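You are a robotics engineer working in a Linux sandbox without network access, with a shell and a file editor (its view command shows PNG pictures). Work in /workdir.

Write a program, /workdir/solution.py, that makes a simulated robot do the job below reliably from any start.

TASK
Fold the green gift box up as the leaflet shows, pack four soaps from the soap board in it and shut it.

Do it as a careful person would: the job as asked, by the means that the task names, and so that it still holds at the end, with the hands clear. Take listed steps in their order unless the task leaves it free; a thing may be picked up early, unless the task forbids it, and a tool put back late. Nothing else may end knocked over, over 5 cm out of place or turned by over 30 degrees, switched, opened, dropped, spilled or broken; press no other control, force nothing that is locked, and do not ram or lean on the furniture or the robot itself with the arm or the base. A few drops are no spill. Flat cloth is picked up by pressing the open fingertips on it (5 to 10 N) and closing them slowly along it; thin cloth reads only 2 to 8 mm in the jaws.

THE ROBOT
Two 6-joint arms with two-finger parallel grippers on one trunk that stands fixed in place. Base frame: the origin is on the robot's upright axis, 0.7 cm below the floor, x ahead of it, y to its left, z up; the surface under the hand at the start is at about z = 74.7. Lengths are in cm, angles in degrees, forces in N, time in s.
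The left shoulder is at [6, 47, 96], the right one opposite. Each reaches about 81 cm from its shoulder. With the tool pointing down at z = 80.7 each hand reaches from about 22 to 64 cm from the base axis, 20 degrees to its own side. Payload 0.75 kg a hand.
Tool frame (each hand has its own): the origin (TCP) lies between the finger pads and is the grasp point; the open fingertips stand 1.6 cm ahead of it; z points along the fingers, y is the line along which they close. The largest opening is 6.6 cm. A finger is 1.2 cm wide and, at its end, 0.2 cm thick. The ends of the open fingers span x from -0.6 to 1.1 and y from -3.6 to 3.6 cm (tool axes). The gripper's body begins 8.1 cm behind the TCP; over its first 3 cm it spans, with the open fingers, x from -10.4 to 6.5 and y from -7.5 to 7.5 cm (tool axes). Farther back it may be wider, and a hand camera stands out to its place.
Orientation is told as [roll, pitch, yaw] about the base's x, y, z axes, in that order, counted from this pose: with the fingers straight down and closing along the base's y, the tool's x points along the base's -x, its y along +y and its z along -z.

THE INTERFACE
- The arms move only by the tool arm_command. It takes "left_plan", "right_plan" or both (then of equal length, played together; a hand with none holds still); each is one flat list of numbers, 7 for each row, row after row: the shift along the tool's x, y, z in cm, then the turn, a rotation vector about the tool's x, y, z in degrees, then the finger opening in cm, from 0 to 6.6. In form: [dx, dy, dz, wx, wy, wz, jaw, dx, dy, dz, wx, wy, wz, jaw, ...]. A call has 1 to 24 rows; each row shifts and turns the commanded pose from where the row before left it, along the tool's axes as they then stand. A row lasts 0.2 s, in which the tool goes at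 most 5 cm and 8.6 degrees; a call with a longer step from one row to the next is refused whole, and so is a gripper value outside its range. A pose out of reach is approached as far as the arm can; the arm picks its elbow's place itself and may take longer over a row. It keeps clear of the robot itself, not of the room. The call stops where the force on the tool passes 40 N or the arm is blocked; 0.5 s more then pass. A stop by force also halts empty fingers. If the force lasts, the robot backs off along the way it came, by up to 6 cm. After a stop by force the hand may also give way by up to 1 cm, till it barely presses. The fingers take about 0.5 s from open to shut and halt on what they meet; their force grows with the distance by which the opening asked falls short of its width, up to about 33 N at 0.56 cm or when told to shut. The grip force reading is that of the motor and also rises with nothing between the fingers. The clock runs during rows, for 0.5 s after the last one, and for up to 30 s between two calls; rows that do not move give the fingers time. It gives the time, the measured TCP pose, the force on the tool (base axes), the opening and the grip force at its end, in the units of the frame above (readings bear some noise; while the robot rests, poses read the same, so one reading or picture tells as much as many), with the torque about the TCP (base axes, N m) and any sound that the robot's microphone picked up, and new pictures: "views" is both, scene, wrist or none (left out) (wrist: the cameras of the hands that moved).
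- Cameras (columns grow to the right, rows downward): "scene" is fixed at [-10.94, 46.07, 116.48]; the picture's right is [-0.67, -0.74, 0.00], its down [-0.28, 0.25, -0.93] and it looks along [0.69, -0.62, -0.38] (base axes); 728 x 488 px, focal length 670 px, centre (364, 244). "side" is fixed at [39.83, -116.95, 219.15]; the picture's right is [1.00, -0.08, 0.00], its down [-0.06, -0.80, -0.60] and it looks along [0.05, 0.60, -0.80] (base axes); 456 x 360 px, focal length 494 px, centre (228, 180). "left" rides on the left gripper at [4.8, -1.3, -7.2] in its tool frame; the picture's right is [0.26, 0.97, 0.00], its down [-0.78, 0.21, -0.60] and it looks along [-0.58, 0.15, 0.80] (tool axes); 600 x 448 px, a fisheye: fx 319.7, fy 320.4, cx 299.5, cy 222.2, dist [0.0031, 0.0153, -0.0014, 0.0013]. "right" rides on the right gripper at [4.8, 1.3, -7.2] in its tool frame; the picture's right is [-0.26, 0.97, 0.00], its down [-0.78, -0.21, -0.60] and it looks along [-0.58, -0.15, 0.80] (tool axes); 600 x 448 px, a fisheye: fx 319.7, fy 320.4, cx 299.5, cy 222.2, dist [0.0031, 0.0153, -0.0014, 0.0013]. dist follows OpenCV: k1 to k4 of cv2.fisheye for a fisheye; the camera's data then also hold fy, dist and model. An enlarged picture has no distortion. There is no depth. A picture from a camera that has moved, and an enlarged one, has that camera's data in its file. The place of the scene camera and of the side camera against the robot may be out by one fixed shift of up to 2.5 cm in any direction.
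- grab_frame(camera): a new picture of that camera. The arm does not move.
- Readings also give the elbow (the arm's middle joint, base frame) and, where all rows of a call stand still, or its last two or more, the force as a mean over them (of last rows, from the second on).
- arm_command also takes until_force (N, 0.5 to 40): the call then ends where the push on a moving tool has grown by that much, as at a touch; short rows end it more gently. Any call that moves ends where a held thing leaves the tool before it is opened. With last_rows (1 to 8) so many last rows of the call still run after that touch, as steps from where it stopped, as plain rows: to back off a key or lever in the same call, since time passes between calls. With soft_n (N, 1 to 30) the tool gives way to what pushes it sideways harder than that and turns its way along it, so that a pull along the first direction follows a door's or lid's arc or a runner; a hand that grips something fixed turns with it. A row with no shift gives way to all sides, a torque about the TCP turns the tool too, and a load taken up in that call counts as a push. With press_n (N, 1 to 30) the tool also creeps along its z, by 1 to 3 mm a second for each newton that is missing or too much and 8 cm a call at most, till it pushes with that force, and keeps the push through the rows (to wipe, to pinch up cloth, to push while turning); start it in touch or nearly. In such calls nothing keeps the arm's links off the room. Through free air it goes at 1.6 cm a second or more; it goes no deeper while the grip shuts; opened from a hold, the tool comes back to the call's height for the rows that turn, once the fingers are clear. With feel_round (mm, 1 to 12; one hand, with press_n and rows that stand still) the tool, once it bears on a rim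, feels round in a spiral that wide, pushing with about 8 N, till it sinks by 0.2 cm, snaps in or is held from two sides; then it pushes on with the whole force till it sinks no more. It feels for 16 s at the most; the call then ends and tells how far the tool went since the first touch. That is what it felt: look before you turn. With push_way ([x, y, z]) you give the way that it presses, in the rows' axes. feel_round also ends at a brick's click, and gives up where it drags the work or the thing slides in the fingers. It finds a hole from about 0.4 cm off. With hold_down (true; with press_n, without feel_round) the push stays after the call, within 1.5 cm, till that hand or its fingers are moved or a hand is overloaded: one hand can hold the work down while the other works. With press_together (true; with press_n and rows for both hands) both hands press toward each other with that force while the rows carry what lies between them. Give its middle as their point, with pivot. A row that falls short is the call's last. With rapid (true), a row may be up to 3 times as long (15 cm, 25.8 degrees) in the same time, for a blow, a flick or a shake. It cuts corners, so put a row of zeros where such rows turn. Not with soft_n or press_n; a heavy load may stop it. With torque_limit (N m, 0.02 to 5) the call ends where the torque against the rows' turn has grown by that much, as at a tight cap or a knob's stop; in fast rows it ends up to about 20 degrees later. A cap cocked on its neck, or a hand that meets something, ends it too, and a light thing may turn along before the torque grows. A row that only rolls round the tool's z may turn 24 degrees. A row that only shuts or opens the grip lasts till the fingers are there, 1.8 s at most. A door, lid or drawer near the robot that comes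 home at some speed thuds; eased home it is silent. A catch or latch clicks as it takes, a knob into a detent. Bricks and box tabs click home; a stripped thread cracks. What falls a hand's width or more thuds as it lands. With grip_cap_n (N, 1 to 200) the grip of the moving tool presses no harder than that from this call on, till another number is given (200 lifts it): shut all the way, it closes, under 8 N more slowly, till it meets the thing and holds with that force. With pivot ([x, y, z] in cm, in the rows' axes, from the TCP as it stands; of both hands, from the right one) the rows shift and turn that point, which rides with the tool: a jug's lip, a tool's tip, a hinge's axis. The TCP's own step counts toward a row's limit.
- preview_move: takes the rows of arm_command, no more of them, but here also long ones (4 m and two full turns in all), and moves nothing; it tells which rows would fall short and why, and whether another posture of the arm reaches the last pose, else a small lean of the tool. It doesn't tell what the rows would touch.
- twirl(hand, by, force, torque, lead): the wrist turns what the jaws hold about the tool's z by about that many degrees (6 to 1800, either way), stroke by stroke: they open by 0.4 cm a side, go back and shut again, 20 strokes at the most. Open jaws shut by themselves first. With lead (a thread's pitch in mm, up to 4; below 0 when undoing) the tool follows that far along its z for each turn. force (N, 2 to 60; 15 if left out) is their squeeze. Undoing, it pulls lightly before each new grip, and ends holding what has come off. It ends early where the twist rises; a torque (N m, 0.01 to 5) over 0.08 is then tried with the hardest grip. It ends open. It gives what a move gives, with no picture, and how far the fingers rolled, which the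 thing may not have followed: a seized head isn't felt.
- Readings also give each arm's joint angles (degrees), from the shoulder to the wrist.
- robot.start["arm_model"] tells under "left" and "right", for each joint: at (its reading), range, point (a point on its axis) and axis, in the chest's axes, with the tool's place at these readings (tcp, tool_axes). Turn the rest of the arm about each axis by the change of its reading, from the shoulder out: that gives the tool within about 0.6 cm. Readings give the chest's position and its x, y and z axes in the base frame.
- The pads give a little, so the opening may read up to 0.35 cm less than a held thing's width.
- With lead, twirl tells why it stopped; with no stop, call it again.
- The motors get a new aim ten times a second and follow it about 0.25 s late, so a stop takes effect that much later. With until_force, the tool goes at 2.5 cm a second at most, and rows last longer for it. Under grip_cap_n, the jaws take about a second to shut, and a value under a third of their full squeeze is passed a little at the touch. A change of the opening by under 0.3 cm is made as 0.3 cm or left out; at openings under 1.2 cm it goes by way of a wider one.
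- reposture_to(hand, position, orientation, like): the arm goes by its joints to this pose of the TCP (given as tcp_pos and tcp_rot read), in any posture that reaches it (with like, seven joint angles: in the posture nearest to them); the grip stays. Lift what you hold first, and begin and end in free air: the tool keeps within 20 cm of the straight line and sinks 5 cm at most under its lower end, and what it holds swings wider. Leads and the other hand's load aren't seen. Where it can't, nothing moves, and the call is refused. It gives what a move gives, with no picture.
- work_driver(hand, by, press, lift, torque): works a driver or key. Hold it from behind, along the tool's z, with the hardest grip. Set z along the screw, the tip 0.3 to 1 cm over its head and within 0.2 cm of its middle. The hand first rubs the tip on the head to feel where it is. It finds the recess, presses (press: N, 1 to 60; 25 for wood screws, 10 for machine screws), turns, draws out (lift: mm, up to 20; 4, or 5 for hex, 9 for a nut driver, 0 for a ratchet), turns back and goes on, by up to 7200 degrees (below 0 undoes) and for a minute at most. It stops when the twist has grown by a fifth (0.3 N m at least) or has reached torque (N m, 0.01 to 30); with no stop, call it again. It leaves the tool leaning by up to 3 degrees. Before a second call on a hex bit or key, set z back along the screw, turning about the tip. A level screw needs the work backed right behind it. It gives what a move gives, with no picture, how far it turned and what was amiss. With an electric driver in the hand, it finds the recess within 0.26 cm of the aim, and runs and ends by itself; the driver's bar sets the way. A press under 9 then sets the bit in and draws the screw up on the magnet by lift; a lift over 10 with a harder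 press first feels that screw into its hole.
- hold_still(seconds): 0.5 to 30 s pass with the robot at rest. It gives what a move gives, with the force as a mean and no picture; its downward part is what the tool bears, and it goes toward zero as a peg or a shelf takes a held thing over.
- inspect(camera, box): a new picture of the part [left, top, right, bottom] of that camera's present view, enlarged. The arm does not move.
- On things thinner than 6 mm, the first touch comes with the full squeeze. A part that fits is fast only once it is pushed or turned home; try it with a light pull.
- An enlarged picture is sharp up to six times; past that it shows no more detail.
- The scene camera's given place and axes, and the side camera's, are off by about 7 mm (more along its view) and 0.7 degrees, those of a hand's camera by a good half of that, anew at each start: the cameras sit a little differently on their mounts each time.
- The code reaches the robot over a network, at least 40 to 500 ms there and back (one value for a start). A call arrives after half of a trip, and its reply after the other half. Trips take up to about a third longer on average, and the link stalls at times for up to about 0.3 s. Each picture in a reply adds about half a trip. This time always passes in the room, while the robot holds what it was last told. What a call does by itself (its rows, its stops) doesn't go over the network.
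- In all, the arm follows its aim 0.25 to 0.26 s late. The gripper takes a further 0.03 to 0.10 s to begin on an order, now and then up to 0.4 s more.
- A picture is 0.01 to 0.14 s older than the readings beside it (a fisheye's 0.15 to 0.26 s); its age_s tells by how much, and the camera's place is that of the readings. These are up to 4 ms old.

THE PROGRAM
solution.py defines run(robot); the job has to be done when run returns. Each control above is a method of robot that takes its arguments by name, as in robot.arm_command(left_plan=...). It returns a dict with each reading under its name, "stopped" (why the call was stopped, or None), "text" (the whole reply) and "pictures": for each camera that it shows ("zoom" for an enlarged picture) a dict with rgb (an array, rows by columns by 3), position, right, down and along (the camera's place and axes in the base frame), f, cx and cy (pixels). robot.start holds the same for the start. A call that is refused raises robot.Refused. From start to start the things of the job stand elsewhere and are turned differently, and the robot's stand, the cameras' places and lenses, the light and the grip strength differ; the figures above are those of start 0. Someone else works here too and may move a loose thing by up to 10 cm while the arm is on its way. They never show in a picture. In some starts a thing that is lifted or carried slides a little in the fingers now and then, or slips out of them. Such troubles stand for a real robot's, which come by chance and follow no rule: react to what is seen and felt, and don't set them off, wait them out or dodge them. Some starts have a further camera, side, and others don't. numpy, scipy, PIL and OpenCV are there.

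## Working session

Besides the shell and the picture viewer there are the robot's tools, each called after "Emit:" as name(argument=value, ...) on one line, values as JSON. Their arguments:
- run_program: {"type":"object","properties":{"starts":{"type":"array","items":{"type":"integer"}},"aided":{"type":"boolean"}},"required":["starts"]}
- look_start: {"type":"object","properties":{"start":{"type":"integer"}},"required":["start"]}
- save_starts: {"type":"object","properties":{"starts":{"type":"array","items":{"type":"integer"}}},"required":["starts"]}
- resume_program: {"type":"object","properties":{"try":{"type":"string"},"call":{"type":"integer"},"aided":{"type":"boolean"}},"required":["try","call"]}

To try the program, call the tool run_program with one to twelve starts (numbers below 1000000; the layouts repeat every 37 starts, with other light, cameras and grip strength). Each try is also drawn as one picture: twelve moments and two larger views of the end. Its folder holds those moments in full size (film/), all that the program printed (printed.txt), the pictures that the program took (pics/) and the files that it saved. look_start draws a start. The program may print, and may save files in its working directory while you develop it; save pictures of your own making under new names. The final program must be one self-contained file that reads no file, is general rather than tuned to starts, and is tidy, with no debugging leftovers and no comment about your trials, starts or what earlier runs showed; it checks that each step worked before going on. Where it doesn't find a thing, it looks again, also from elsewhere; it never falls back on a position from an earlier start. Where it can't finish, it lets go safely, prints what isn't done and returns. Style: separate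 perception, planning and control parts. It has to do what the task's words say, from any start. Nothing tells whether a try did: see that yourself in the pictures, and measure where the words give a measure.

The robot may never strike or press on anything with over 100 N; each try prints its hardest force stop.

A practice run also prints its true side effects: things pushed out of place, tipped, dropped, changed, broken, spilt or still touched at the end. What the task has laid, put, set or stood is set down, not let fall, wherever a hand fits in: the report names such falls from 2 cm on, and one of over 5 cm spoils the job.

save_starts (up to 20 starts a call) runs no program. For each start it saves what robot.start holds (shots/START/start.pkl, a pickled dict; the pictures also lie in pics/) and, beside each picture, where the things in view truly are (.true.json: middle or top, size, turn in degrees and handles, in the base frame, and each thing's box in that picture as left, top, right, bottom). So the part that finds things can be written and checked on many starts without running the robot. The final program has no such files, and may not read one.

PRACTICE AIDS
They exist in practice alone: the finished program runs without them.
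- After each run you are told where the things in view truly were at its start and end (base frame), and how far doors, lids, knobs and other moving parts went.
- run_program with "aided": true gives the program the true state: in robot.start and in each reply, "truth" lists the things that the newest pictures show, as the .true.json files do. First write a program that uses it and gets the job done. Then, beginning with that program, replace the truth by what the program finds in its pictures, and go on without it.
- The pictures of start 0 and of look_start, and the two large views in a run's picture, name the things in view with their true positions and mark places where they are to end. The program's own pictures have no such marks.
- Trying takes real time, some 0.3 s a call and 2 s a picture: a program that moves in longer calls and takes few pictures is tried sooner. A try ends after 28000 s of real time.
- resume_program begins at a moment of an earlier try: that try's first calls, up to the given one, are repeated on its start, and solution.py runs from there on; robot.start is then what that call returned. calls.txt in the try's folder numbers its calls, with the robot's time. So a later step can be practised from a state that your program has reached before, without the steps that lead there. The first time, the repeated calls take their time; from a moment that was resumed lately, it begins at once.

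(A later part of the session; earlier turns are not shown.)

```bash
cd /workdir && cat src/70_job.py src/65_cell.py
```

```text
# ======================================================================================
# The job
# ======================================================================================

class Job:
    """The steps of the leaflet, each repeated until the cameras show that it has worked."""

    def __init__(self, robot):
        self.cell = Cell(robot)
        self.driver = self.cell.driver
        self.slots, self.loose, self.served = [], [], set()

    @property
    def folds(self):
        return self.cell.box.folds

    def steps(self):
        """What there is to do, in its order: a description, a method and its arguments."""
        return [("find the blank", self.survey),
                *[("raise the sides", self.bend, ("side", s), 172, 83, 72) for s in (1, -1)],
                *[("fold the ears in", self.fold_ear, ("ear", s, t)) for t in (1, -1) for s in (1, -1)],
                ("crease the inner wall", self.crease_inner_wall),
                ("roll the front wall over and lock it", self.lock_front),
                ("crease the lid's flap", self.bend, "flap", 114, 48, 35),
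                *[("fold the lid's wings", self.bend, ("wing", s), 176, 89, 84) for s in (1, -1)],
                ("raise the back wall", self.fold_back),
                ("pack the soaps", self.pack),
                ("shut the lid", self.shut_lid)]

    def achieve(self, done, plans, act, attempts):
        """Plan and act until a condition holds."""
        for _ in range(attempts):
            try:
                if done():
                    return
                act(*self.cell.prepare(plans(self.cell.box)))
            except Moved:
                self.cell.let_go()
            except Upset:
                self.cell.recover()
        if not done():
            raise Failed("it did not work")

    def work_crease(self, name, wanted, least, plans, act):
        """Bring a crease to the least angle that will do, and then twice try for the one wanted."""
        for goal, attempts in ((least, 12), (wanted, 2), (least, 3)):
            with suppress(Failed):
                self.achieve(lambda: self.folds[name] >= goal, plans, act, attempts)
        if self.folds[name] < least:
            raise Failed("the card does not stay folded")

    def survey(self):
        for _ in range(3):
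            with suppress(Upset):
                return self.cell.survey()
        raise GiveUp("it is not to be seen")

    def hold(self, move, force):
        """Pin the card down; gives the phases that let it go."""
        phases = self.cell.begin(move)
        self.driver.play(move.hand, phases[:2])
        self.driver.bear_down(move.hand, force)
        return phases[2:]

    def bend(self, name, top, wanted, least):
        def act(move):
            phases, angle = self.cell.begin(move), self.folds[name]
            self.cell.expect(name, angle + 18 if angle < 28 else wanted + 4, max(0, angle - 12), min(112, 35 + 2.5 * angle))
            for panel in PANELS.values():
                if panel.parent == name and angle > 40:
                    self.cell.expect(panel.name, self.folds[panel.name], -45, 12)
            self.cell.finish(move.hand, phases)
            self.cell.look(move.hand)

        self.work_crease(name, wanted, least, lambda box: bend_plans(box, name, top), act)

    def crease_inner_wall(self):
        self.bend("inner", 72, 24, 18)

    def fold_ear(self, name, wanted=81):
        def act(holder, swing):
            release = self.hold(holder, 10)
            phases = self.cell.begin(swing)
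            self.cell.expect(name, 86, -45, 110)
            self.cell.finish(swing.hand, phases)
            self.cell.finish(holder.hand, release)
            self.cell.look(*HANDS)

        self.work_crease(name, wanted, 70, lambda box: ear_plans(box, name), act)

    def expect_front(self, folds):
        for crease, angle in folds.items():
            self.cell.expect(crease, angle, 0, 96)

    def roll_over(self, holder, roll):
        """Raise the front wall against the holder and turn the inner wall over; gives the phases that let go."""
        cell, driver = self.cell, self.driver
        release = self.hold(holder, 22)
        rolling = cell.begin(roll)
        driver.play(roll.hand, rolling[:1])
        driver.accompany(roll.hand, rolling[1], pushing(cell.arms[holder.hand].way, 6 * cell.box.frame[:3, 1]))
        cell.box = cell.box.folded(RAISED)
        cell.expect("front", 83, 66, 94)
        cell.look(*HANDS)
        rolling = cell.phases(roll)
        driver.play(roll.hand, rolling[2:3])
        cell.box = cell.box.folded(ROLLED)
        cell.finish(holder.hand, release)
        return rolling[3:]

    def latch(self, holder, roll, squeeze, press):
        """Roll the front wall, close its two layers and push on its ridge until both tabs click home."""
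        cell, driver = self.cell, self.driver
        enough = driver.clicks + 2
        try:
            release = self.roll_over(holder, roll)
            squeezing = cell.begin(squeeze)
            driver.play(squeeze.hand, squeezing[:2])
            cell.finish(roll.hand, release)
            release, inward = self.hold(press, 20), pose(None, -0.6 * cell.box.frame[:3, 1])
            driver.accompany(squeeze.hand, squeezing[2], moved(inward, cell.arms[press.hand].way))
            cell.box = cell.box.folded(LOCKED)
            for force in (24, 27, 30, 32, 32, 32):
                if driver.clicks < enough:
                    driver.bear_down(press.hand, force)
                    driver.pinch(squeeze.hand)
            cell.finish(press.hand, placed_phases(inward, release))
            cell.finish(squeeze.hand, squeezing[3:])
        finally:
            if driver.clicks < enough:
                self.expect_front(SPRUNG)
        cell.look(*HANDS)

    def lock_front(self):
        def reopen(holder, sweep):
            release = self.hold(holder, 10)
            phases = self.cell.begin(sweep)
            self.expect_front({"front": 2, "top": 4, "inner": 26})
            self.cell.finish(sweep.hand, phases)
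            self.cell.finish(holder.hand, release)
            self.cell.look(*HANDS)

        def curl():
            return self.folds["front"] + self.folds["top"] + self.folds["inner"]

        for _ in range(5):
            self.achieve(lambda: curl() < 60, opening_plans, reopen, 3)
            for s in (1, -1):
                self.fold_ear(("ear", s, 1), 74)
            self.crease_inner_wall()
            with suppress(Failed):
                self.achieve(lambda: curl() > 245, front_plans, self.latch, 1)
                self.cell.box, self.cell.fast = self.cell.box.folded(LOCKED), tuple(LOCKED)
                return
        raise Failed("the tabs do not catch")

    def fold_back(self):
        def start(holder, raising):
            release = self.hold(holder, 18)
            phases = self.cell.begin(raising)
            self.cell.expect("back", 14, 0, 45)
            self.cell.finish(raising.hand, phases)
            self.cell.finish(holder.hand, release)
            self.cell.look(*HANDS)

        def push(holder, pusher):
            release = self.hold(holder, 18)
            phases = self.cell.begin(pusher)
            self.cell.expect("back", 45, 9, 75)
            self.cell.expect("lid", 2, -6, 24)
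            self.cell.finish(pusher.hand, phases)
            self.cell.finish(holder.hand, release)
            self.cell.look(*HANDS)

        self.achieve(lambda: self.folds["back"] > 8, raise_plans, start, 4)
        self.achieve(lambda: self.folds["back"] > 34, back_plans, push, 3)

    def pick_up(self, soap, hand, choice):
        """Take a soap; gives the frame at which it lay."""
        cell, phases = self.cell, grasp(soap, **choice)
        cell.park(other_hand(hand))
        cell.travel(hand, moved(soap.frame, phases[0].ways[0]))
        frame = cell.see_soap(hand, soap).frame
        if np.dot(separation(frame, soap.frame), [1, 0.1]) > 3:
            raise Upset("a soap has been moved")
        cell.engaged.append(hand)
        phases = placed_phases(frame, phases)
        self.driver.play(hand, phases[:3])
        if abs(cell.arms[hand].gap - soap.size[1]) > 0.6:
            raise Upset("the soap is not held as it should be")
        self.driver.carrying = True
        self.driver.play(hand, phases[3:])
        return frame

    def put_down(self, soap, hand, choice):
        _, _, (held,), (above,) = (phase.ways for phase in placed_phases(soap.frame, grasp(soap, **choice)))
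        arm = self.cell.arms[hand]
        self.cell.travel(hand, above)
        self.driver.move(hand, [raised(held, 2.5), held, held, held], 1)
        if arm.pose[2, 3] > held.pose[2, 3] + 1.3:
            self.driver.move(hand, [above], 1.5)
            raise Upset("something is in the soap's way")
        self.driver.carrying = False
        loose = held._replace(jaw=soap.size[1] + 0.85)
        self.cell.finish(hand, [Phase([loose]), Phase([raised(loose, CARRY)], 1, touching=False)])

    def carry(self, soap, carry):
        """Take a soap to a place, or back if something is amiss; gives it as it then lies."""
        cell, (hand, place, choice), before = self.cell, carry, self.cell.box.frame
        origin = self.pick_up(soap, hand, choice)
        try:
            cell.travel(hand, moved(place, grasp(soap, **choice)[-1].ways[-1]))
            cell.look_again(hand)
            soap = soap.placed(cell.box.frame @ inverse(before) @ place if hand == "right" else place)
            self.put_down(soap, hand, choice)
        except Upset:
            if self.driver.carrying:
                self.put_down(soap.placed(origin), hand, choice)
            raise
        return soap

    def pack(self):
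        def done():
            self.slots, self.loose = sort_soaps(self.cell.look_for_soaps(), self.cell.box, self.served)
            return not self.slots

        def act(*_):
            for k, (soap, slot) in enumerate(zip(self.loose, self.slots)):
                vacated = [s.frame for s in self.loose[:k] if separation(s.frame, self.cell.box.frame)[0] > 15]
                for carry in self.cell.planner.carries(soap, slot, self.cell.box, self.loose[k + 1:], vacated):
                    soap = self.carry(soap, carry)
                self.served.add(slot)

        self.achieve(done, packing_plans, act, 12)

    def shut_lid(self):
        def act(holder, push, cup, tuck, press):
            cell, driver = self.cell, self.driver
            release = self.hold(holder, 15)
            if self.folds["lid"] < 16:
                phases = cell.begin(push)
                cell.expect("back", 45, 20, 90)
                cell.expect("lid", 24, 0, 60)
                cell.finish(push.hand, phases)
                cell.look(push.hand)
            try:
                cupping = cell.begin(cup)
                driver.play(cup.hand, cupping[:2])
                cell.box = cell.box.folded(HALF_SHUT)
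                cell.expect("lid", 61, 40, 76)
                cell.finish(holder.hand, release)
                tucking = cell.begin(tuck)
                driver.play(tuck.hand, tucking[:2])
                driver.follow({tuck.hand: tucking[2].ways, cup.hand: cupping[2].ways}, 0.4)
                cell.finish(tuck.hand, tucking[3:])
                driver.play(cup.hand, cupping[3:4])
                cell.box = cell.box.folded(SHUT)
                release = self.hold(press, -20)
                driver.wait(8)
                cell.finish(cup.hand, cupping[4:])
                cell.finish(press.hand, release)
            finally:
                cell.expect("back", 88, 30, 93)
                cell.expect("lid", 88, 9, 93)
            cell.let_go()
            cell.look_around()

        self.achieve(lambda: min(self.folds["back"], self.folds["lid"]) > 84, lid_plans, act, 4)


def run(robot):
    job = Job(robot)
    steps = job.steps()
    try:
        while steps:
            steps[0][1](*steps[0][2:])
            steps.pop(0)
    except (GiveUp, Upset, robot.Refused) as reason:
        print(f"Could not {steps[0][0]}: {reason}. Not done: {', '.join(dict.fromkeys(step[0] for step in steps))}.")
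    if job.cell.planner:
        job.cell.let_go()
# ======================================================================================
# Control: looking, getting about and bringing the box within reach
# ======================================================================================

class GiveUp(Exception):
    """The job cannot be finished."""


class Failed(GiveUp):
    """A step has been tried and has not worked."""


class Moved(Upset):
    """The box has been found elsewhere than the plan had it."""


OVERHEAD = 106
OVERVIEWS = [(32, 40, 30), (32, 30, 0), (30, 28, -70), (34, 12, -20), (28, 12, 80)]


def overhead(hand, x=30, y=46, yaw=0):
    s = OUTWARD[hand]
    return Way(pose(turn(EZ * s * yaw) @ DOWN, (x, s * y, OVERHEAD)), WIDE)


class Cell:
    """The robot, with what it knows of the table and the box."""

    def __init__(self, robot):
        self.driver = Driver(robot)
        self.arms = self.driver.arms
        self.fixed = [name for name in self.driver.cameras if name not in HANDS]
        self.box = self.room = self.planner = None
        self.unsure, self.fast = {}, ()
        self.engaged = []

    def view_from(self, hand, ways):
        self.driver.move(hand, ways, 4, touching=False)
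        return self.driver.view(hand)

    def overview(self):
        """Views of the whole table, from both hands high above it and from the fixed cameras."""
        views = []
        for hand in HANDS:
            views += [self.view_from(hand, [overhead(hand, *place)]) for place in OVERVIEWS]
            self.driver.move(hand, [overhead(hand)], 4, touching=False)
        return views + [self.driver.view(name) for name in self.fixed]

    def views_of(self, targets, *wishes):
        """Views of some points from all round, by both hands."""
        views = []
        for hand in HANDS:
            for T in self.planner.vantages(hand, self.driver.cameras[hand].mount, targets, *wishes):
                views.append(self.view_from(hand, self.route(hand, Way(T, WIDE))))
            self.park(hand)
        return views

    def chart(self, views):
        table, (top, heights) = self.box.frame[2, 3] - CARD / 2, map_table(views, self.box)
        for soap in find_soaps(views, Room(table, top, heights), self.box):
            heights = with_soap(heights, soap)
        self.room = Room(table, top, heights)
        self.planner = Planner(self.room, {hand: arm.kin for hand, arm in self.arms.items()})

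    def survey(self):
        """Find the blank, calibrate cameras and arms on it and map the table."""
        for hand in sorted(HANDS, key=lambda hand: -abs(self.arms[hand].pose[1, 3])):
            x, y, _ = self.arms[hand].pose[:3, 3]
            self.driver.move(hand, [overhead(hand, min(x, 34), y * OUTWARD[hand]), overhead(hand)], 4, touching=False)
        views = self.views = self.overview()
        self.box = find_blank(views, (45, 0, 74.5), 45)
        if self.box is None:
            raise Upset("no blank in sight")
        self.chart(views)
        views += self.views_of(apply(self.box.frame, list(product((-8, 0, 8), (-24, -12, 0, 12), (0,)))), (15, 33), 9, 10)
        views += [self.driver.view(name) for name in self.fixed]
        blank = find_blank(views, self.box.frame[:3, 3], 12)
        if blank is None or sum(disagrees(view, blank) for view in views) > 1:
            raise Upset("the blank has been moved")
        self.box = blank
        self.chart(views)
        for camera in self.driver.cameras.values():
            camera.settle()

    def route(self, hand, goal):
        other = self.arms[other_hand(hand)]
        things = np.vstack([self.box.surface(1.5), hand_skin(other.way), thickened(other.kin.skeleton(other.joints), 5)])
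        return self.planner.route(hand, self.arms[hand].way, goal, things)

    def travel(self, hand, goal):
        self.driver.move(hand, self.route(hand, goal), 4, touching=False)

    def park(self, hand):
        if hand not in self.engaged and separation(self.arms[hand].pose, overhead(hand).pose)[0] > 3:
            self.travel(hand, overhead(hand))

    def expect(self, crease, likely, low, high):
        """Note the angles at which a crease may be found at the next look."""
        self.box = self.box.folded({crease: likely})
        self.unsure[crease] = low, high

    def look(self, *hands, more=()):
        """Find the box again, by the fixed cameras and those of these hands."""
        box = track_box([*more, *map(self.driver.view, (*self.fixed, *hands))], self.box, self.unsure, self.fast)
        if box is None:
            raise Upset("the box is not as expected")
        self.box, self.unsure = box, {}

    def look_again(self, hand):
        """Make sure that the box still lies where the plan has it."""
        before = self.box.frame
        self.look(hand)
        if np.dot(separation(before, self.box.frame), [1, 0.25]) > 2.5:
            raise Moved

    def look_around(self):
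        self.look(more=self.views_of(self.box.surface(6), (24, 36), 20, 3))

    def look_for_soaps(self):
        self.let_go()
        views = self.overview() + self.views_of(apply(self.box.frame, [EZ]), (22, 30), 16, 2, 0.93)
        self.look(more=views[-2:])
        return find_soaps(views, self.room, self.box)

    def see_soap(self, hand, soap):
        """A soap as a hand's camera finds it from close above."""
        soap, evidence = fit_soap(soap_votes_beside([self.driver.view(hand)], self.box), soap)
        if evidence < 0.15:
            raise Upset("a soap is not where it should be")
        return soap

    def let_go(self):
        while self.engaged:
            self.driver.back_off(self.engaged.pop())
        for hand in sorted(HANDS, key=lambda hand: -self.arms[hand].pose[2, 3]):
            with suppress(Upset):
                self.park(hand)

    def recover(self):
        """Let go of everything and find the box anew."""
        for attempt in range(4):
            self.let_go()
            if attempt:
                self.unsure = {**{c: (max(0, a - 45), a + 30) for c, a in self.box.folds.items() if a > 4}, **self.unsure}
            with suppress(Upset):
                return self.look_around()
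        raise GiveUp("the box cannot be made out")

    def phases(self, move):
        return placed_phases(self.box.frame, move.stroke(self.box.placed(np.eye(4)), **move.choice))

    def begin(self, move):
        """Bring a hand to a stroke's start, look again from there and give the stroke's phases."""
        self.park(other_hand(move.hand))
        self.travel(move.hand, self.phases(move)[0].ways[0])
        self.look_again(move.hand)
        self.engaged.append(move.hand)
        return self.phases(move)

    def finish(self, hand, phases):
        """Play the last phases of a stroke."""
        self.driver.play(hand, phases)
        self.engaged.remove(hand)

    def prepare(self, plans):
        """The moves of the best of the plans; the box is first slid to where one of them fits."""
        for attempt in range(7):
            value, moves = self.planner.choose(plans, self.box.frame)
            if value > 1 - attempt / 7:
                return moves
            best, path = self.planner.station(plans, self.box)
            if best < value + 0.3 or len(path) < 2 or not self.slide(path):
                break
        value, moves = self.planner.choose(plans, self.box.frame)
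        if value <= 0:
            raise GiveUp("the hands have no room")
        return moves

    def slide(self, path):
        """Slide the box along the start of a path, if the hands can."""
        moves, frames = self.planner.leg(self.box, path, drag_plans(self.box))
        if not moves:
            return False
        endings = {}
        for move in moves:
            phases = self.begin(move)
            self.driver.play(move.hand, phases[:2])
            endings[move.hand] = phases[2:]
        motions = [frame @ inverse(frames[0]) for frame in frames]
        self.driver.follow({hand: dragging(self.arms[hand].way, motions) for hand in endings}, 0.8)
        self.box = self.box.placed(motions[-1] @ self.box.frame)
        for hand, phases in endings.items():
            self.finish(hand, placed_phases(motions[-1], phases))
        self.look(*endings)
        return True
```

```bash
cd /workdir && cat src/45_strokes.py src/48_plans.py
```

```text
# ======================================================================================
# Planning: strokes (each gives the phases of one hand's motion, in the box's frame)
# ======================================================================================

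CARRY = 7.5


def ahead(v, z, u=0.0):
    return np.array([u, v, z])


def pin(box, point, force, lean, heading, spin):
    """Hold the card down with the shut fingers."""
    R = leaning([cosd(heading), sind(heading), 0], lean) @ turn(EZ * (heading + spin)) @ DOWN
    on = touch(R, np.add(point, EZ * 0.25))
    return [Phase([raised(on, 9), raised(on, 1.5)], touching=False),
            Phase([on, touch(R, np.add(point, EZ * 0.25), force=-EZ * force)]),
            Phase([on, withdrawn(raised(on, 1), 10)])]


def lift(box, name, top, flip, lean, along=0.0):
    """Bend a panel up with one hand: one fingertip pins the card inside the crease, the other raises the edge.

    Card springs back, so it takes three strokes: two that pinch the edge and one that
    pushes the face, and this one goes on to the angle top and stays there for a while.
    The hand turns upright before it leaves, which frees a fingertip that has dug in.
    """
    panel, angle = PANELS[name], box.folds[name]
    width = ((panel.corners - panel.pivot[:2]) @ panel.outward[:2]).max()
    span = width * cosd(angle)
    roomy = max(WIDE - 0.8 - span, (WIDE - span) / 2)
    inset = min(roomy + 0.5 * (angle > 55), 0.45 if name == "inner" else width - 0.6)
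    start, force, cap = (-2.4, 20, 13) if angle < 5 else (-1, 16 if angle < 25 else 12, 9)
    level = turn(panel.outward * lean) @ upright(flip * panel.outward)
    grip_height = width * sind(angle - start) - inset * sind(start)

    def slope(tilt):
        return np.degrees(np.arcsin(min(1, (grip_height + inset * sind(tilt)) / width)))

    def gap(tilt):
        return min(WIDE, width * cosd(slope(tilt)) + inset * cosd(tilt))

    def way(tilt, jaw=WIDE, height=0.0, push=0.0, squeeze=0.0, inside=inset):
        point = panel.pivot + panel.axis * along - panel.outward * inside + EZ * (0.1 + height + 0.6 * abs(sind(lean)))
        return touch(turn(panel.axis * tilt) @ level, point, -flip, min(WIDE, jaw), -EZ * push, squeeze)

    end = max([8] + [tilt for tilt in range(45) if tilt + slope(tilt) <= top])
    if angle > 40:
        start = 1
    entry, tilts = min(inset, roomy - 0.5 * (angle > 25)), np.linspace(start, end, 8)
    phases = [Phase([way(start, height=8, inside=entry), way(start, height=max(1.2, grip_height - 1.5), inside=entry),
                     way(start, height=0.9)], touching=False),
              Phase([way(start), way(start, push=force)])]
    if angle > 40:
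        phases += [Phase([way(t, gap(t) + 0.2, push=force) for t in tilts], grip=8)]
    else:
        phases += [Phase([way(start, gap(start), push=force, squeeze=s) for s in (0, 0.8)], grip=cap),
                   Phase([way(t, gap(t), push=force, squeeze=1) for t in tilts[1:]])]
    if top > 135 and slope(end) > 48:
        left = 180 - min(top, 132 + np.degrees(np.arcsin(0.7 * inset / width)))
        jaw = (inset * sind(left) - CARD / 2) / sind(end + left)
        phases += [Phase([way(end, jaw + more, push=8) for more in (0.8, 0, 0)], 0.3, 20, pause=7)]
    else:
        phases += [Phase([way(end, gap(end) + 0.4, push=5)], 0.2)]
    return phases + [Phase([way(end, phases[-1].ways[-1].jaw, push=1), way(end, push=1)], 0.25),
                     Phase([way(t, push=3) for t in np.linspace(end, 8, 5)], 1),
                     Phase([way(8, height=1), way(5, height=8)], touching=False)]


def swing_ear(box, name, flip, lean):
    """Take an ear by its faces from above, bend it far in, wait, and bring it back square."""
    _, s, t = name
    start, side = box.folds[name], box.folds["side", s]

    def way(angle, jaw=0.0):
        def ear_pose(ahead_by):
            return box.folded({name: angle, ("side", s): max(side, min(88, side + ahead_by + (angle - start) / 3))}).poses[name]
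        grasp = np.c_[np.cross(flip * EZ, -s * EX), flip * EZ, -s * EX]
        R = ear_pose(14)[:3, :3] @ turn(EZ * lean * s * t) @ grasp
        return touch(R, apply(ear_pose(0), [s * 12.6, t * 11.3, 0]), 0, jaw)

    loose = way(91, 2.5)
    return [Phase([withdrawn(way(start, 4), 8), way(start, 4)], touching=False),
            Phase([way(start)], grip=15),
            Phase([way(a) for a in np.linspace(start, 152, 20)], pause=7),
            Phase([way(a) for a in np.linspace(152, 91, 9)]),
            Phase([loose]),
            Phase([withdrawn(loose, 8)], touching=False)]


def roll_front(box, u, flip, ease):
    """Raise the front wall by its bent inner wall, then turn the inner wall over with the upper finger."""
    def way(v, z, jaw=0.0, force=(0, 0, 0), lean=42):
        return touch(leaning(EY, lean) @ upright(flip * EY), ahead(v, z, u), -flip, jaw, force)

    def over(angle):
        v, z = np.interp(angle, [60, 90], [8.6, 8.25]) - 3.7 * sind(angle), 6.1 + 3.7 * cosd(angle)
        return way(v, z, (8.5 + 0.04 * z - v) / (cosd(42) + 0.04 * sind(42)), -EZ * min(7, (angle - 60) / 3))

    edge = FRONT_Y + WALL + 6.3 * cosd(box.folds["inner"]) + 1
    arc = zip(np.linspace(7.4, 8.2, 12), np.linspace(8, 108, 12), np.clip(np.arange(12) - 4, 0, 4.6))
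    rising = [way(FRONT_Y + r * cosd(e), r * sind(e), jaw, 4 * ahead(-sind(e), cosd(e)), 42 - ease * max(0, 1 - e / 50))
              for r, e, jaw in arc]
    end = Way(*over(112)[:2])
    clear = moved(shift(0, 0.4, 3.5), end._replace(jaw=end.jaw + 0.6))
    return [Phase([way(edge + 1, 8, lean=42 - ease), way(edge, 1, lean=42 - ease)], touching=False),
            Phase(rising, 1),
            Phase([over(a) for a in (60, 70, 80, 90, 100, 112, 112)], 0.25),
            Phase([end, clear, withdrawn(clear, 5)], 1)]


def open_front(box, flip, lean):
    """Sweep a front wall that has sprung back outward, until it lies ready to be rolled again."""
    def way(v, z):
        return touch(leaning(EY, lean) @ upright(flip * EX), ahead(v, z))

    return [Phase([way(0, 11), way(0, 4)], touching=False),
            Phase([way(8, 4), way(12, 3), way(17, 2.4), way(19, 2.4)], 1),
            Phase([way(21, 9)], touching=False)]


def squeeze_front(box, u, flip, lean):
    """Straddle the half-turned inner wall and the front wall, and bring them together."""
    R = leaning(EX * u, lean) @ upright(flip * EY)

    def way(angle, force=None, more=0.0):
        radius = np.interp(angle, [130, 170], [3.8, 4.7])
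        v = np.interp(angle, [120, 180], [8.3, 7.3]) - radius * sind(angle)
        outer = np.interp(angle, [120, 160], [8.8, 8.4])
        push = 5 + 14 * sind(angle) if force is None else force
        return touch(R, ahead(v, 6 + radius * cosd(angle), u), -flip, outer - v + more, -EZ * push)

    near, loose = way(110, 0, 1.2), way(180, 0)._replace(jaw=5)
    return [Phase([raised(near, 7), raised(near, 1.5)], touching=False),
            Phase([near, way(115, 6, 0.3), way(125, 12), way(125, 12)], 0.4, 40),
            Phase([way(a) for a in (132, 140, 148, 156, 164, 172, 180, 180)], 0.3),
            Phase([way(180, 0), loose, loose, raised(loose, 9)])]


def press_ridge(box, u, flip, lean, force):
    """Press on the ridge of the front wall with the back of a finger."""
    R = leaning(EY, lean) @ upright(flip * EY)
    tip = ahead(7.6, 6.2, u) - 1.3 * ahead(sind(lean + 27), cosd(lean + 27))
    on = touch(R, tip)
    return [Phase([withdrawn(raised(on, 4), 4), raised(on, 1.5)], touching=False),
            Phase([on, touch(R, tip, force=-EZ * force)]),
            Phase([on, raised(on, 1.5), withdrawn(raised(on, 2), 7)])]


def raise_back(box, s, flip, lean):
    """Lift the lid by one of its wings, which starts the back wall's crease."""
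    def way(angle, jaw=0.0, force=0.0):
        R = leaning(EY, 0.6 * angle - 15 - lean) @ leaning(-s * EX, 14) @ upright(flip * EX)
        point = apply(box.folded({"back": angle}).poses["lid"], [s * (WING_X - 0.4), -22.3, 2.4])
        return touch(R, point, 0, jaw, force * ahead(sind(angle - 20), cosd(angle - 20)))

    start, loose = box.folds["back"], way(32, 4.5)
    return [Phase([withdrawn(way(start, 5), 7), way(start, 5)], touching=False),
            Phase([way(start)], grip=7),
            Phase([way(a, force=4) for a in np.linspace(start, 56, 10)], 1.5, pause=3),
            Phase([way(a) for a in np.linspace(56, 32, 4)]),
            Phase([loose]),
            Phase([withdrawn(loose, 8)], touching=False)]


def behind_lid(box, back, lid, radius, distance):
    return apply(box.folded({"back": back, "lid": lid}).poses["lid"], [0, -FRONT_Y - WALL - radius, -distance])


def push_lid(box, states, spin):
    """Push the lid from behind through these angles of back wall and lid; the last ones let it come back."""
    def way(back, lid, distance=0.35):
        R = leaning(-EY, np.interp(back + lid, [90, 170], [45, 20])) @ turn(EZ * spin) @ DOWN
        return touch(R, behind_lid(box, back, lid, 13, distance))

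    now = box.folds["back"], box.folds["lid"]
    peak = int(np.argmax(np.sum(states, 1)))
    before = moved(shift(y=-6 if sum(now) < 30 else -4), way(*now, 2.35))
    after = moved(shift(y=-3), way(*states[-1], 2.35))
    return [Phase([raised(before, 9), before], touching=False),
            Phase([way(*now)] + [way(*state) for state in states[:peak + 1] if sum(state) > sum(now)], 1.2, pause=4),
            Phase([way(*state) for state in states[peak + 1:]] + [after], 1.5)]


def cup_lid(box, flip):
    """Hold the lid half shut with one finger while the other backs the back wall, then follow it down."""
    def way(back, lid, distance=0.2, force=8.0):
        tip = behind_lid(box, back, lid, 4.5, distance)
        _, v, z = tip - ahead(-8.35, 4.2)
        lean = 45 if lid < 50 else min(45, atand(z, v))
        push = force * (back > 80) * ahead(sind(back + lid), cosd(back + lid))
        return touch(leaning(-EY, lean) @ upright(flip * EY), tip, flip, 5.4 if lid < 57 else v / cosd(lean), push)

    back, lid = min(box.folds["back"], 70), min(box.folds["lid"], 45)
    before, end = way(back, lid, 2.2), way(90, 86, force=0)
    return [Phase([moved(shift(0, -4, 4), before), before], touching=False),
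            Phase([way(back, lid), way(70, lid + 4), way(89, lid + 6), way(89, 50), way(89, 58), way(89, 58)], 0.8),
            Phase([way(89, a) for a in (62, 67, 73, 73)], 0.5),
            Phase([way(89, 80), way(90, 86, force=5), way(90, 86, force=5)], 0.5),
            Phase([end, moved(shift(0, -3, 9), end)])]


def tuck_flap(box, flip, lean):
    """Bend the flap of the half-shut lid in and lead it behind the inner wall."""
    R = leaning(EY, 45 + lean) @ upright(flip * EX)

    def way(v, z):
        return touch(R, ahead(v, z), 0, 3)

    def on_flap(lid, flap, distance=0.4, force=7.0):
        pose_of_flap = box.folded({"back": 89, "lid": lid, "flap": flap}).poses["flap"]
        return touch(R, apply(pose_of_flap, [0, FLAP_Y - 2.8, -distance]), 0, 3, force * ahead(-1, -0.3))

    lid, flap = np.clip(box.folds["lid"], 56, 66), min(box.folds["flap"], 100)
    return [Phase([way(15, 14), on_flap(lid, flap, 4, 0), on_flap(lid, flap, 1.8, 0)], touching=False),
            Phase([on_flap(lid, flap, force=0)] + [on_flap(lid, a) for a in (*np.linspace(flap, 104, 6)[1:], 104)], 0.4),
            Phase([on_flap(a, 104) for a in (68, 72, 76, 76)], 0.4),
            Phase([way(9, 7.2), way(14, 12)], 1)]


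def grasp(soap, flip, lean):
    """Take a soap across its middle. Played backwards, this sets it down."""
    R = turn(EY * lean) @ upright(flip * EY)
    held, wide = (touch(R, EZ * (0.6 + 0.6 * abs(sind(lean))), 0, jaw) for jaw in (0, soap.size[1] + 1.6))
    return [Phase([withdrawn(raised(wide, 2.5), 6), raised(wide, 2.5)], touching=False),
            Phase([wide], 1),
            Phase([held], grip=12),
            Phase([raised(held, CARRY)], 1.5)]


def set_down(box, slot, flip, lean):
    frame = box.frame @ shift(*slot, CARD / 2)
    return placed_phases(frame, grasp(Soap(frame, SOAP), flip, lean))


def dragging(hold, motions):
    """Waypoints that take a hold along these motions, pulling against the friction that its own push makes."""
    ways = [moved(motion, hold) for motion in motions]
    if not hold.wrench.any():
        return [raised(way, 0.25) for way in ways] + ways[-1:]
    pull = unit(ways[-1].pose[:3, 3] - hold.pose[:3, 3]) * -0.35 * hold.wrench[2]
    return [pushing(way, pull) for way in ways + ways[-1:]] + ways[-1:] * 2


def drag_wall(box, name, along, flip, lean):
    """Take a standing wall by its faces."""
    panel, T = PANELS[name], box.poses[name]
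    R = T[:3, :3] @ turn(EZ * lean) @ turn(panel.axis * -90) @ upright(flip * panel.outward)
    held = touch(R, apply(T, panel.pivot + panel.axis * along + panel.outward * 3.3))
    loose = held._replace(jaw=4)
    return [Phase([withdrawn(loose, 8), loose], touching=False),
            Phase([held], grip=12),
            Phase([loose]),
            Phase([withdrawn(loose, 8)], touching=False)]


# ======================================================================================
# Planning: the ways in which each step can be done
# ======================================================================================

RAISED = {"front": 83, "top": 10, "inner": 55}
ROLLED = {"front": 88, "top": 12, "inner": 102}
SPRUNG = {"front": 52, "top": 32, "inner": 72}
LOCKED = {"front": 90, "top": 90, "inner": 90, **{c: 89 for s in (1, -1) for c in (("side", s), ("ear", s, 1))}}
HALF_SHUT = {"back": 89, "lid": 61}
SHUT = dict.fromkeys(CREASES, 90)
SLOTS = [(u, v) for v in (-3.3, 2.5) for u in (4.1, -4.1)]


def pinning(hand, box, points, force, later=(), leans=(15, 32, 50)):
    headings = [OUTWARD[hand] * heading for heading in (100, 70, 130, 40, 160)]
    return Part(hand, pin, box, later, point=[(*point, 0)[:3] for point in points], force=force, lean=list(leans),
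                heading=headings, spin=[180, 90, 270, 0])


def drag_plans(box):
    """Ways to slide the box, each with the most that it can turn it."""
    walls = [name for name in (("side", 1), ("side", -1), "front") if box.folds[name] > 70]
    if walls:
        for hand in HANDS:
            yield Plan(Part(hand, drag_wall, box, name=walls, along=[0, -3, 3], flip=FLIPS, lean=[0, -20, 20, -40, 40]),
                       supported=False), 180
    yield Plan(pinning("right", box, [(0, -3), (4, 0), (-4, -4)], 8), supported=False), 3
    if box.folds["inner"] < 5:
        yield Plan(pinning("left", box, [(0, 17)], 8), pinning("right", box, [(0, -3), (0, -20)], 8), supported=False), 180


def bend_plans(box, name, top):
    along = [0, -3, 3] if name[0] == "side" else [0]
    return [Plan(Part(hand, lift, box, name=name, top=top, flip=FLIPS, lean=[0, -12, 12, -25, 25], along=along))
            for hand in HANDS]


def ear_plans(box, name):
    later = [{name: 80}, {name: 150}]
    return [Plan(pinning(other_hand(hand), box, points, 12, later),
                 Part(hand, swing_ear, box, name=name, flip=FLIPS, lean=[0, -15, 15, -30, 30]))
            for hand, points in (("right", [(-5 * name[1], 17), (-5 * name[1], 11)]), ("left", [(-4 * name[1], -20)]))]


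def front_plans(box):
    rolled, locked = box.folded(ROLLED), box.folded(LOCKED)
    return [Plan(pinning("right", box, [(-4 * s, -4)], 22, leans=(5, 15, 28)),
                 Part("left", roll_front, box, None, u=-6.5 * s, flip=FLIPS, ease=[0, 15, 30]),
                 Part("right", squeeze_front, rolled, u=6.5 * s, flip=FLIPS, lean=[0, 12, 24]),
                 Part("left", press_ridge, locked, u=-6 * s, flip=FLIPS, lean=[50, 58], force=22))
            for s in (1, -1)]


def opening_plans(box):
    return [Plan(pinning("right", box, [(0, -11), (0, -6)], 12),
                 Part("left", open_front, box, None, flip=FLIPS, lean=[0, 12, 24, 32]))]


def raise_plans(box):
    return [Plan(pinning("left", box, [(-4, 0), (4, 0)], 20, [{"back": 56}], (10, 20, 30)),
                 Part("right", raise_back, box, s=[1, -1], flip=FLIPS, lean=[0, -12, 12, 24]))]


def back_plans(box):
    states = ((25, 2), (40, 4), (55, 6), (70, 8), (89, 10), (70, 6), (48, 2))
    return [Plan(pinning("left", box, [(-4, 0), (4, 0)], 20, [{"back": 89, "lid": 10}], (20, 30, 40)),
                 Part("right", push_lid, box, None, states=states, spin=[0, 90, 180, 270]))]


def packing_plans(box):
    """The right hand has to reach every slot, and both hands a spot before the box at which soaps can change hands."""
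    slots = [Part("right", set_down, box, None, slot=slot, flip=FLIPS, lean=[0, -12, 12]) for slot in SLOTS]
    return [Plan(*slots, *[Part(hand, set_down, box, slot=(u, 17), flip=FLIPS, lean=[0, -12, 12]) for hand in HANDS],
                 together=False) for u in (-8, 0, 8)]


def sort_soaps(soaps, box, served):
    """The slots that are still to be filled, and the soaps for them, the nearest first.

    Only a soap in a slot that has been served counts as packed.
    """
    def fills(soap, slot):
        corners = apply(inverse(box.frame), soap.corners())
        inside = (np.abs(corners[:, :2] - [0, -0.6]) < [8.7, 7.4]).all()
        return inside and (np.abs(corners[:, :2] - slot) < SOAP[:2] / 2 + [2, 1.2]).all()

    loose = [soap for soap in soaps if not any(fills(soap, slot) for slot in served)]
    return ([slot for slot in SLOTS if slot not in served or not any(fills(soap, slot) for soap in soaps)],
            sorted(loose, key=lambda soap: separation(soap.frame, box.frame)[0]))


def lid_plans(box):
    states = (60, 4), (75, 8), (89, 12), (89, 28), (89, 44), (89, 58), (89, 40), (70, 30), (50, 25)
    later = [{"back": 89, "lid": lid} for lid in (30, 45, 62)]
    return [Plan(Part("left", press_ridge, box, later, u=[0, -4, 4], flip=FLIPS, lean=[50, 58], force=16),
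                 Part("right", push_lid, box, None, states=states, spin=[0, 90, 180, 270]),
                 Part("right", cup_lid, box.folded({"back": 45, "lid": 24}), None, flip=FLIPS),
                 Part("left", tuck_flap, box.folded(HALF_SHUT), None, flip=FLIPS, lean=[0, 10, -10]),
                 pinning("left", box.folded(SHUT), [(0, 5.5, WALL)], 2, leans=(30, 45)))]
```

```bash
cd /workdir && cat src/47_planner.py src/60_driver.py
```

```text
# ======================================================================================
# Planning: which strokes, where the box has to lie for them, and the ways in between
# ======================================================================================

AMPLE = 1.8
FLIPS = [1, -1]
COSTS = {"lean": 1 / 90, "ease": 1 / 50, "along": 1 / 40}
FLOOR_CORNERS = np.array(list(product((-7, 7), (-6, 6), (0,))))


class Part:
    """One hand's share of a step: a stroke, with the values that its options may take."""

    def __init__(self, hand, stroke, box, later=(), fingers=True, **options):
        options = {key: value if isinstance(value, list) else [value] for key, value in options.items()}
        box = box.placed(np.eye(4))
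        card = np.vstack([box.folded(folds).surface(1.2) for folds in ({}, *later)]) if later is not None else None
        self.hand, self.stroke, self.fingers = hand, stroke, fingers
        self.choices = [dict(zip(options, values)) for values in product(*options.values())]
        self.keys, self.holds, self.limits, self.merits = [], [], [], []
        for choice in self.choices:
            phases = stroke(box, **choice)
            keys = self._thinned([way for phase in phases for way in phase.ways])
            self.keys.append(keys)
            self.holds.append(phases[1 if len(phases) < 4 else 2].ways[-1])
            self.limits.append(9.0 if card is None else 3 * min(hand_distance(*key[:2], card, False) for key in keys))
            self.merits.append(max(0.3, 1 - sum(abs(choice[key]) * COSTS[key] for key in choice if key in COSTS)))

    @staticmethod
    def _thinned(ways):
        keys = []
        for way in ways:
            if all(np.dot(separation(way.pose, key.pose), [1, 0.2]) > 2.5 for key in keys):
                keys.append(way)
        return keys + [min(ways, key=lambda way: way.pose[2, 3] + way.wrench[2] / 100)]

    def beside(self, holder):
        """The room between each hold of the other hand and each choice of this one."""
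        skins = [hand_skin(hold) for hold in holder.holds]
        return np.array([[min(hand_distance(*key[:2], skin) for key in keys) - 1.0 for keys in self.keys]
                         for skin in skins])

    def rate(self, room, kin, frames):
        """How well each choice would go with the box at each frame; at 0 or below it would not."""
        values = np.tile(self.limits, (len(frames), 1))
        for value, keys in zip(values.T, self.keys):
            for key in keys:
                alive = value > 0
                spare = room.spare(kin, frames[alive] @ key.pose, key.jaw, self.fingers, max(0, -key.wrench[2]))
                value[alive] = np.minimum(value[alive], spare)
            alive = np.flatnonzero(value > 0)
            rolls = kin.postures(frames[alive, None] @ np.array([key.pose for key in keys[:-1]]))[0][..., 5]
            value[alive[np.abs(np.diff(rolls)).max(-1, initial=0) > 150]] = -1
        return np.minimum(values, np.minimum(1.2 + 0.2 * values, AMPLE)) * self.merits


class Plan:
    """Parts that follow one another; if they go together, each hand keeps its last hold while the other one moves."""

    def __init__(self, *parts, supported=True, together=True):
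        self.parts, self.supported, self.links = parts, supported, {}
        for i, part in enumerate(parts):
            holders = [k for k in range(i) if parts[k].hand != part.hand]
            if holders and together:
                self.links[i] = holders[-1], part.beside(parts[holders[-1]])

    def rate(self, room, kins, frames, throughout=False):
        """How well the plan would go at each frame, and the best choice for each part there."""
        values = [part.rate(room, kins[part.hand], frames) for part in self.parts]
        if throughout:
            values = [value.min(0, keepdims=True) for value in values]
        for i, (holder, gaps) in reversed(self.links.items()):
            follow = np.array([np.minimum(values[i], gap).max(1) for gap in gaps]).T
            values[holder] = np.minimum(values[holder], follow + 0.01 * values[holder] * (follow > 0))
        picks = []
        for i, value in enumerate(values):
            holder, gaps = self.links.get(i, (None, None))
            picks.append((value if gaps is None else np.minimum(value, gaps[picks[holder]])).argmax(1))
        total = np.min([value.max(1) for i, value in enumerate(values) if i not in self.links], 0)
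        if self.supported:
            total = np.minimum(total, room.support(apply_each(frames, FLOOR_CORNERS)).min(1))
        return total, np.array(picks).T


Move = namedtuple("Move", "hand stroke choice")
Carry = namedtuple("Carry", "hand place choice")


def either_way(*frames):
    return [frame @ flat_pose(0, 0, yaw) for frame in frames for yaw in (0, 180)]


class Planner:
    def __init__(self, room, kins):
        self.room, self.kins = room, kins
        self.random = np.random.default_rng(0)

    def choose(self, plans, frames):
        """The value and the moves of the plan that goes best with the box at a frame, or at all of several."""
        frames = np.reshape(frames, (-1, 4, 4))
        rated = [(*plan.rate(self.room, self.kins, frames, throughout=True), plan) for plan in plans]
        value, picks, plan = max(rated, key=lambda entry: entry[0].min())
        return value.min(), [Move(part.hand, part.stroke, part.choices[k]) for part, k in zip(plan.parts, picks[0])]

    def slide_room(self, box, frames):
        """The room that the box has at each of these frames."""
        outline = np.unique(np.round(box.placed(np.eye(4)).outlines(3) * 2), axis=0) / 2
        clearance = np.min([self.room.clearance(apply_each(frames, few)).min(-1) for few in np.array_split(outline, 8)], 0)
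        return np.minimum(clearance, self.room.support(apply_each(frames, np.array([[0, -3, 0]])))[..., 0] - 4)

    def station(self, plans, box):
        """The best place for the box to be slid to, unturned if that will do: its value and the way there."""
        straight = self._station(plans, box, np.zeros(1))
        if straight[0] > 1.05:
            return straight
        turned = self._station(plans, box, np.arange(-100, 101, 5.0))
        return turned if turned[0] > straight[0] + 0.3 else straight

    def _station(self, plans, box, turns):
        ranges = np.arange(-24, 25, 1.5), np.arange(-36, 37, 2.0), turns
        frames = np.tile(np.eye(4), (*map(len, ranges), 1, 1))
        frames[..., :3, :3] = [turn(EZ * yaw) @ box.frame[:3, :3] for yaw in turns]
        frames[..., :3, 3] = box.frame[:3, 3] + np.stack(np.meshgrid(*ranges[:2], [0], indexing="ij"), -1)
        here = tuple(len(r) // 2 for r in ranges)
        room = self.slide_room(box, frames)
        toll = np.where(room >= min(0.4, room[here]), 1 + 3 * np.clip(2 - room, 0, 3), np.inf)
        effort = np.full(toll.shape, np.inf)
        effort[here] = 0
        lengths = length(np.moveaxis(np.indices((3, 3, 3)) - 1, 0, -1))
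        for _ in range(45):
            effort = np.minimum(effort, ndimage.grey_erosion(effort, structure=1 - lengths, mode="nearest") + toll)
        cells = np.argwhere(np.isfinite(effort) & (room > 0) | (effort == 0))
        cells = cells[np.argsort(effort[tuple(cells.T)], kind="stable")]
        best = 0, 0, here
        for few in np.array_split(cells, len(cells) // 1500 + 1):
            few = tuple(few.T)
            discount = 1 / (1 + effort[few] / 40)
            if AMPLE * discount[0] < best[0]:
                break
            values = np.max([plan.rate(self.room, self.kins, frames[few])[0] for plan in plans], 0)
            k = (values * discount).argmax()
            best = max(best, (values[k] * discount[k], values[k], tuple(axis[k] for axis in few)))
        path = [best[2]]
        while path[-1] != here:
            around = np.clip(np.argwhere(lengths > 0) - 1 + path[-1], 0, np.subtract(toll.shape, 1))
            costs = effort[tuple(around.T)] + lengths[lengths > 0] + 99 * (around == path[-1]).all(1)
            path.append(tuple(around[costs.argmin()]))
        return best[1], [frames[cell] for cell in path[::-1]]

    def leg(self, box, path, drags):
        """The longest straight start of a path along which one of the drags can take the box: its moves and frames."""
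        least, drags = self.slide_room(box, np.array(path)).min(), list(drags)
        for end in path[:0:-1]:
            frames = np.array([blend(path[0], end, t) for t in np.linspace(0, 1, 9)])
            if end is not path[1] and self.slide_room(box, frames).min() < min(least, 1):
                continue
            for plan, most_turn in drags:
                if separation(path[0], end)[1] < most_turn:
                    value, moves = self.choose([plan], frames)
                    if value > 0.3:
                        return moves, frames
        return None, None

    def grasps(self, hand, soap, frames, things, margins=0.0):
        """How well each grasp would go on a soap lying at each of the frames, and the grasps."""
        part = Part(hand, grasp, soap, None, False, flip=FLIPS, lean=[0, -12, 12, -24, 24, -36, 36, -48, 48])
        values = part.rate(self.room, self.kins[hand], np.array(frames))
        for i, k in np.argwhere(values > 0):
            near = hand_distance(frames[i] @ part.holds[k].pose, soap.size[1], things) - np.resize(margins, len(frames))[i]
            values[i, k] *= np.interp(near, [-0.7, 0, 1.5], [0, 0.7, 1])
        return values, part.choices

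    def relay_spots(self, box, soaps, vacated):
        """Frames at which a soap can be put down: on the bare table, or where another one has lain."""
        spots = np.array(list(product(range(24, 60, 2), range(-36, 26, 2), [self.room.table])))
        taken = np.vstack([box.surface(1.5), *[soap.corners() for soap in soaps]])
        free = np.minimum(self.room.clearance(spots), length(spots[:, None, :2] - taken[:, :2]).min(1) - 1)
        spots = spots[np.minimum(free, self.room.support(spots)) > 5]
        return [flat_pose(*spot[:2], yaw, spot[2]) for spot in spots for yaw in range(0, 360, 30)] + either_way(*vacated)

    def carries(self, soap, slot, box, others, vacated):
        """The carries that take a soap to its slot: one by the right hand, if need be after one by the left."""
        things = np.vstack([box.surface(1.2), *[other.corners() for other in others]])
        places, spots = either_way(box.frame @ shift(*slot, CARD / 2)), [soap.frame] + self.relay_spots(box, others, vacated)
        setting, choices = self.grasps("right", soap, places, things)
        margins = 2.0 * (np.arange(len(spots)) > 0)
        right = np.minimum(self.grasps("right", soap, spots, things, margins)[0][:, None], setting).reshape(len(spots), -1)
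        left = self.grasps("left", soap, spots, things, margins)[0]
        left = np.minimum(left, left[0])
        values = np.minimum(left.max(1), right.max(1)) + 0.1 * (left.max(1) * right.max(1)).clip(0)
        values[0] = 2 * right[0].max()
        k = values.argmax()
        if values[k] <= 0:
            return []
        place, choice = divmod(right[k].argmax(), len(choices))
        return [Carry("left", spots[k], choices[left[k].argmax()])] * int(k > 0) + [Carry("right", places[place], choices[choice])]

    def route(self, hand, start, goal, things):
        """Waypoints through free air from one waypoint to another, clear of the room and of these points."""
        kin, jaw = self.kins[hand], max(start.jaw, goal.jaw)

        def room_at(poses):
            near = min(hand_distance(T, opening, things) for T in poses for opening in {start.jaw, goal.jaw})
            return min(near - 0.5, self.room.spare(kin, np.array(poses), jaw).min() + 1)

        def above(T, height):
            q = kin.solve(shift(z=max(0, self.room.table + height - T[2, 3])) @ T)
            return np.maximum(q, [-360, -360, min(kin.crook + 22, kin.solve(T)[2]), -360, -360, -360])

        wanted, routes = min(2.5, room_at([start.pose, goal.pose]) - 0.3), []
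        for height in (0, 12, 17, 23, 30, 36):
            a, b = above(start.pose, height), above(goal.pose, height)
            shares = np.linspace(0, 1, int(max(np.abs(b - a).max() / 7, separation(start.pose, goal.pose)[0] / 3)) + 2)
            poses = [kin.forward(above(kin.forward(a + (b - a) * t), height)) for t in shares]
            climbs = [blend(A, B, t) for A, B in ((start.pose, poses[0]), (goal.pose, poses[-1])) for t in (0.3, 0.6)]
            ways = [Way(T, start.jaw + (goal.jaw - start.jaw) * t) for T, t in zip(poses, shares)]
            routes.append((room_at(poses + climbs), ways + [goal]))
            if routes[-1][0] >= wanted:
                break
        return max(routes, key=lambda entry: entry[0])[1]

    def vantages(self, hand, mount, targets, distances, height, count, steepness=0.5):
        """Poses, as unlike as may be, from which a hand's camera looks at one of the targets."""
        kin, poses, draw = self.kins[hand], [], self.random.uniform
        for _ in range(1500):
            R = leaning([*self.random.normal(size=2), 0], draw(0, 55)) @ turn(EZ * draw(-180, 180)) @ DOWN
            sight = R @ mount[:3, 2]
            place = self.random.choice(targets) - sight * draw(*distances) - R @ mount[:3, 3]
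            if sight[2] < -steepness and place[2] > self.room.table + height:
                poses.append(pose(R, place))
        poses = np.reshape(poses, (-1, 4, 4))
        q = kin.postures(poses)[0]
        good = (self.room.spare(kin, poses, WIDE) > 3) & (np.abs(q[:, 3]) < 60) & (np.abs(q[:, 5]) < 130)
        poses, q = poses[good], q[good] * [2, 2, 1, 1, 1, 0.5]
        picks = [0] if len(q) else []
        while 0 < len(picks) < min(count, len(q)):
            picks.append(length(q[:, None] - q[picks]).min(1).argmax())
        return [poses[k] for k in sorted(picks, key=lambda k: q[k, 5])]


class Upset(Exception):
    """A motion or a look did not go as planned."""


class Driver:
    """Sends waypoints to the robot and keeps its readings."""

    def __init__(self, robot):
        self.robot = robot
        self.arms = {hand: Arm(robot.start, hand) for hand in HANDS}
        self.cameras = {name: Camera(picture, self.arms.get(name)) for name, picture in robot.start["pictures"].items()}
        self.clicks, self.carrying = 0, False

    def _note(self, reply):
        for arm in self.arms.values():
            arm.read(reply)
        self.clicks += sum(line.count("click") for line in reply["text"].splitlines() if line.startswith("heard"))
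        return reply

    def view(self, name):
        view = View(self.cameras[name], self.robot.grab_frame(camera=name)["pictures"][name])
        view.blot(PLATFORM, 2.5)
        for hand, arm in self.arms.items():
            if hand == name:
                for corners in finger_corners(arm.gap):
                    view.blot_finger(apply(arm.pose, corners))
            else:
                view.blot(arm.kin.skeleton(arm.joints), 6)
                view.blot(hand_skin(Way(arm.pose, arm.gap)), 0.8)
        return view

    def wait(self, seconds):
        self._note(self.robot.hold_still(seconds=seconds))

    def _send(self, rows, grip):
        """Send rows to one hand or both, and tell how many of them were played.

        A stop slackens both arms. Card that gives way in the fingers causes one, too; then the work goes on.
        """
        order = {hand + "_plan": [x for row in rows[hand] for x in row] for hand in rows}
        holds = {hand: [arm.way] * 2 for hand, arm in self.arms.items() if hand not in rows and arm.wrench.any()}
        reply = self._note(self.robot.arm_command(**order, **({"grip_cap_n": grip} if grip else {})))
        text, count = reply["text"], max(map(len, rows.values()))
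        last = re.search(r"stopped in row (\d+)|row (\d+): the arm would meet", text)
        played = min(count, int(last[1] or last[2])) if last else count
        for hand, arm in self.arms.items():
            if reply["stopped"]:
                arm.resynchronise()
            elif "out of reach" in text and hand in rows:
                arm.fall_short(count - played)
        shortfall = max(map(float, re.findall(r"short by ([\d.]+) cm", text)), default=0)
        if shortfall > 1.5 or reply["stopped"] and "left the tool" not in text:
            raise Upset("the arm was stopped")
        if reply["stopped"] and self.carrying:
            self.carrying = False
            raise Upset("the soap has slipped out")
        if reply["stopped"] and holds:
            self.follow(holds)
        return played

    def set_jaw(self, hand, jaw, grip=None):
        """Move the fingers alone, and wait until they are there."""
        self.arms[hand].jaw = float(jaw)
        self._send({hand: [[0, 0, 0, 0, 0, 0, float(jaw)]]}, grip)

    def pinch(self, hand):
        """Squeeze hard and ease off by degrees, so that the layers between the fingers can slide while they are still shut."""
        for grip in (200, 14, 8, 4):
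            self.set_jaw(hand, 0, grip)
            self.wait(2)
        self.set_jaw(hand, 1.5, 200)

    def follow(self, paths, step=2.5, grip=None):
        """Take one hand or both through equally many waypoints."""
        samples, last = [], [self.arms[hand].way for hand in paths]
        for ways in zip(*paths.values()):
            changes = [(*separation(a.pose, b.pose), length(a.wrench[:3] - b.wrench[:3])) for a, b in zip(last, ways)]
            count = int(np.divide(changes, [step, 8, 5]).max()) + 1
            samples += [[between(a, b, k / count) for a, b in zip(last, ways)] for k in range(1, count + 1)]
            last = ways
        while samples:
            rows = {hand: [self.arms[hand].row(ways[k]) for ways in samples[:MOST_ROWS]] for k, hand in enumerate(paths)}
            samples = samples[max(1, self._send(rows, grip)):]

    def move(self, hand, ways, step=2.5, grip=None, touching=True):
        self.follow({hand: ways if touching else ways + ways[-1:] * 2}, step, grip)
        if not touching:
            self.arms[hand].learn()

    def play(self, hand, phases):
        for phase in phases:
            if len(phase.ways) == 1 and max(separation(self.arms[hand].way.pose, phase.ways[0].pose)) < 0.01:
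                self.set_jaw(hand, phase.ways[0].jaw, phase.grip)
            else:
                self.move(hand, phase.ways, phase.step, phase.grip, phase.touching)
            if phase.pause:
                self.wait(phase.pause)

    def bear_down(self, hand, force):
        """Raise a hand's push until it reads this force, unless it sinks in or nears the force stop."""
        arm = self.arms[hand]
        for _ in range(4):
            way, missing = arm.way, force - arm.force[2]
            more = min(missing + 2, (36 - length(arm.force)) / 2)
            if min(missing, more) < 1.5 or not 0 < -way.wrench[2] < 55 or arm.pose[2, 3] < way.pose[2, 3] - 1.3:
                break
            self.move(hand, [way._replace(wrench=way.wrench * (1 - more / way.wrench[2]))] * 2)

    def accompany(self, hand, phase, goal):
        """Play a phase while the other hand goes evenly to a waypoint."""
        start, count = self.arms[other_hand(hand)].way, len(phase.ways)
        self.follow({hand: phase.ways, other_hand(hand): [between(start, goal, (k + 1) / count) for k in range(count)]}, phase.step)

    def back_off(self, hand):
        """Stop pushing, loosen the fingers and leave along the tool's axis."""
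        arm, self.carrying = self.arms[hand], False
        for _ in range(3):
            loose = Way(shift(z=0.5 + 2 * abs(arm.pose[2, 1])) @ arm.pose, min(WIDE, arm.gap + 4) if arm.gap > 0.1 else 1.5)
            with suppress(Upset):
                self.move(hand, [Way(arm.pose, min(WIDE, arm.gap)), loose, loose], 0.2)
                self.move(hand, [withdrawn(raised(loose, 2), 7)], 1.5, touching=False)
                return
```

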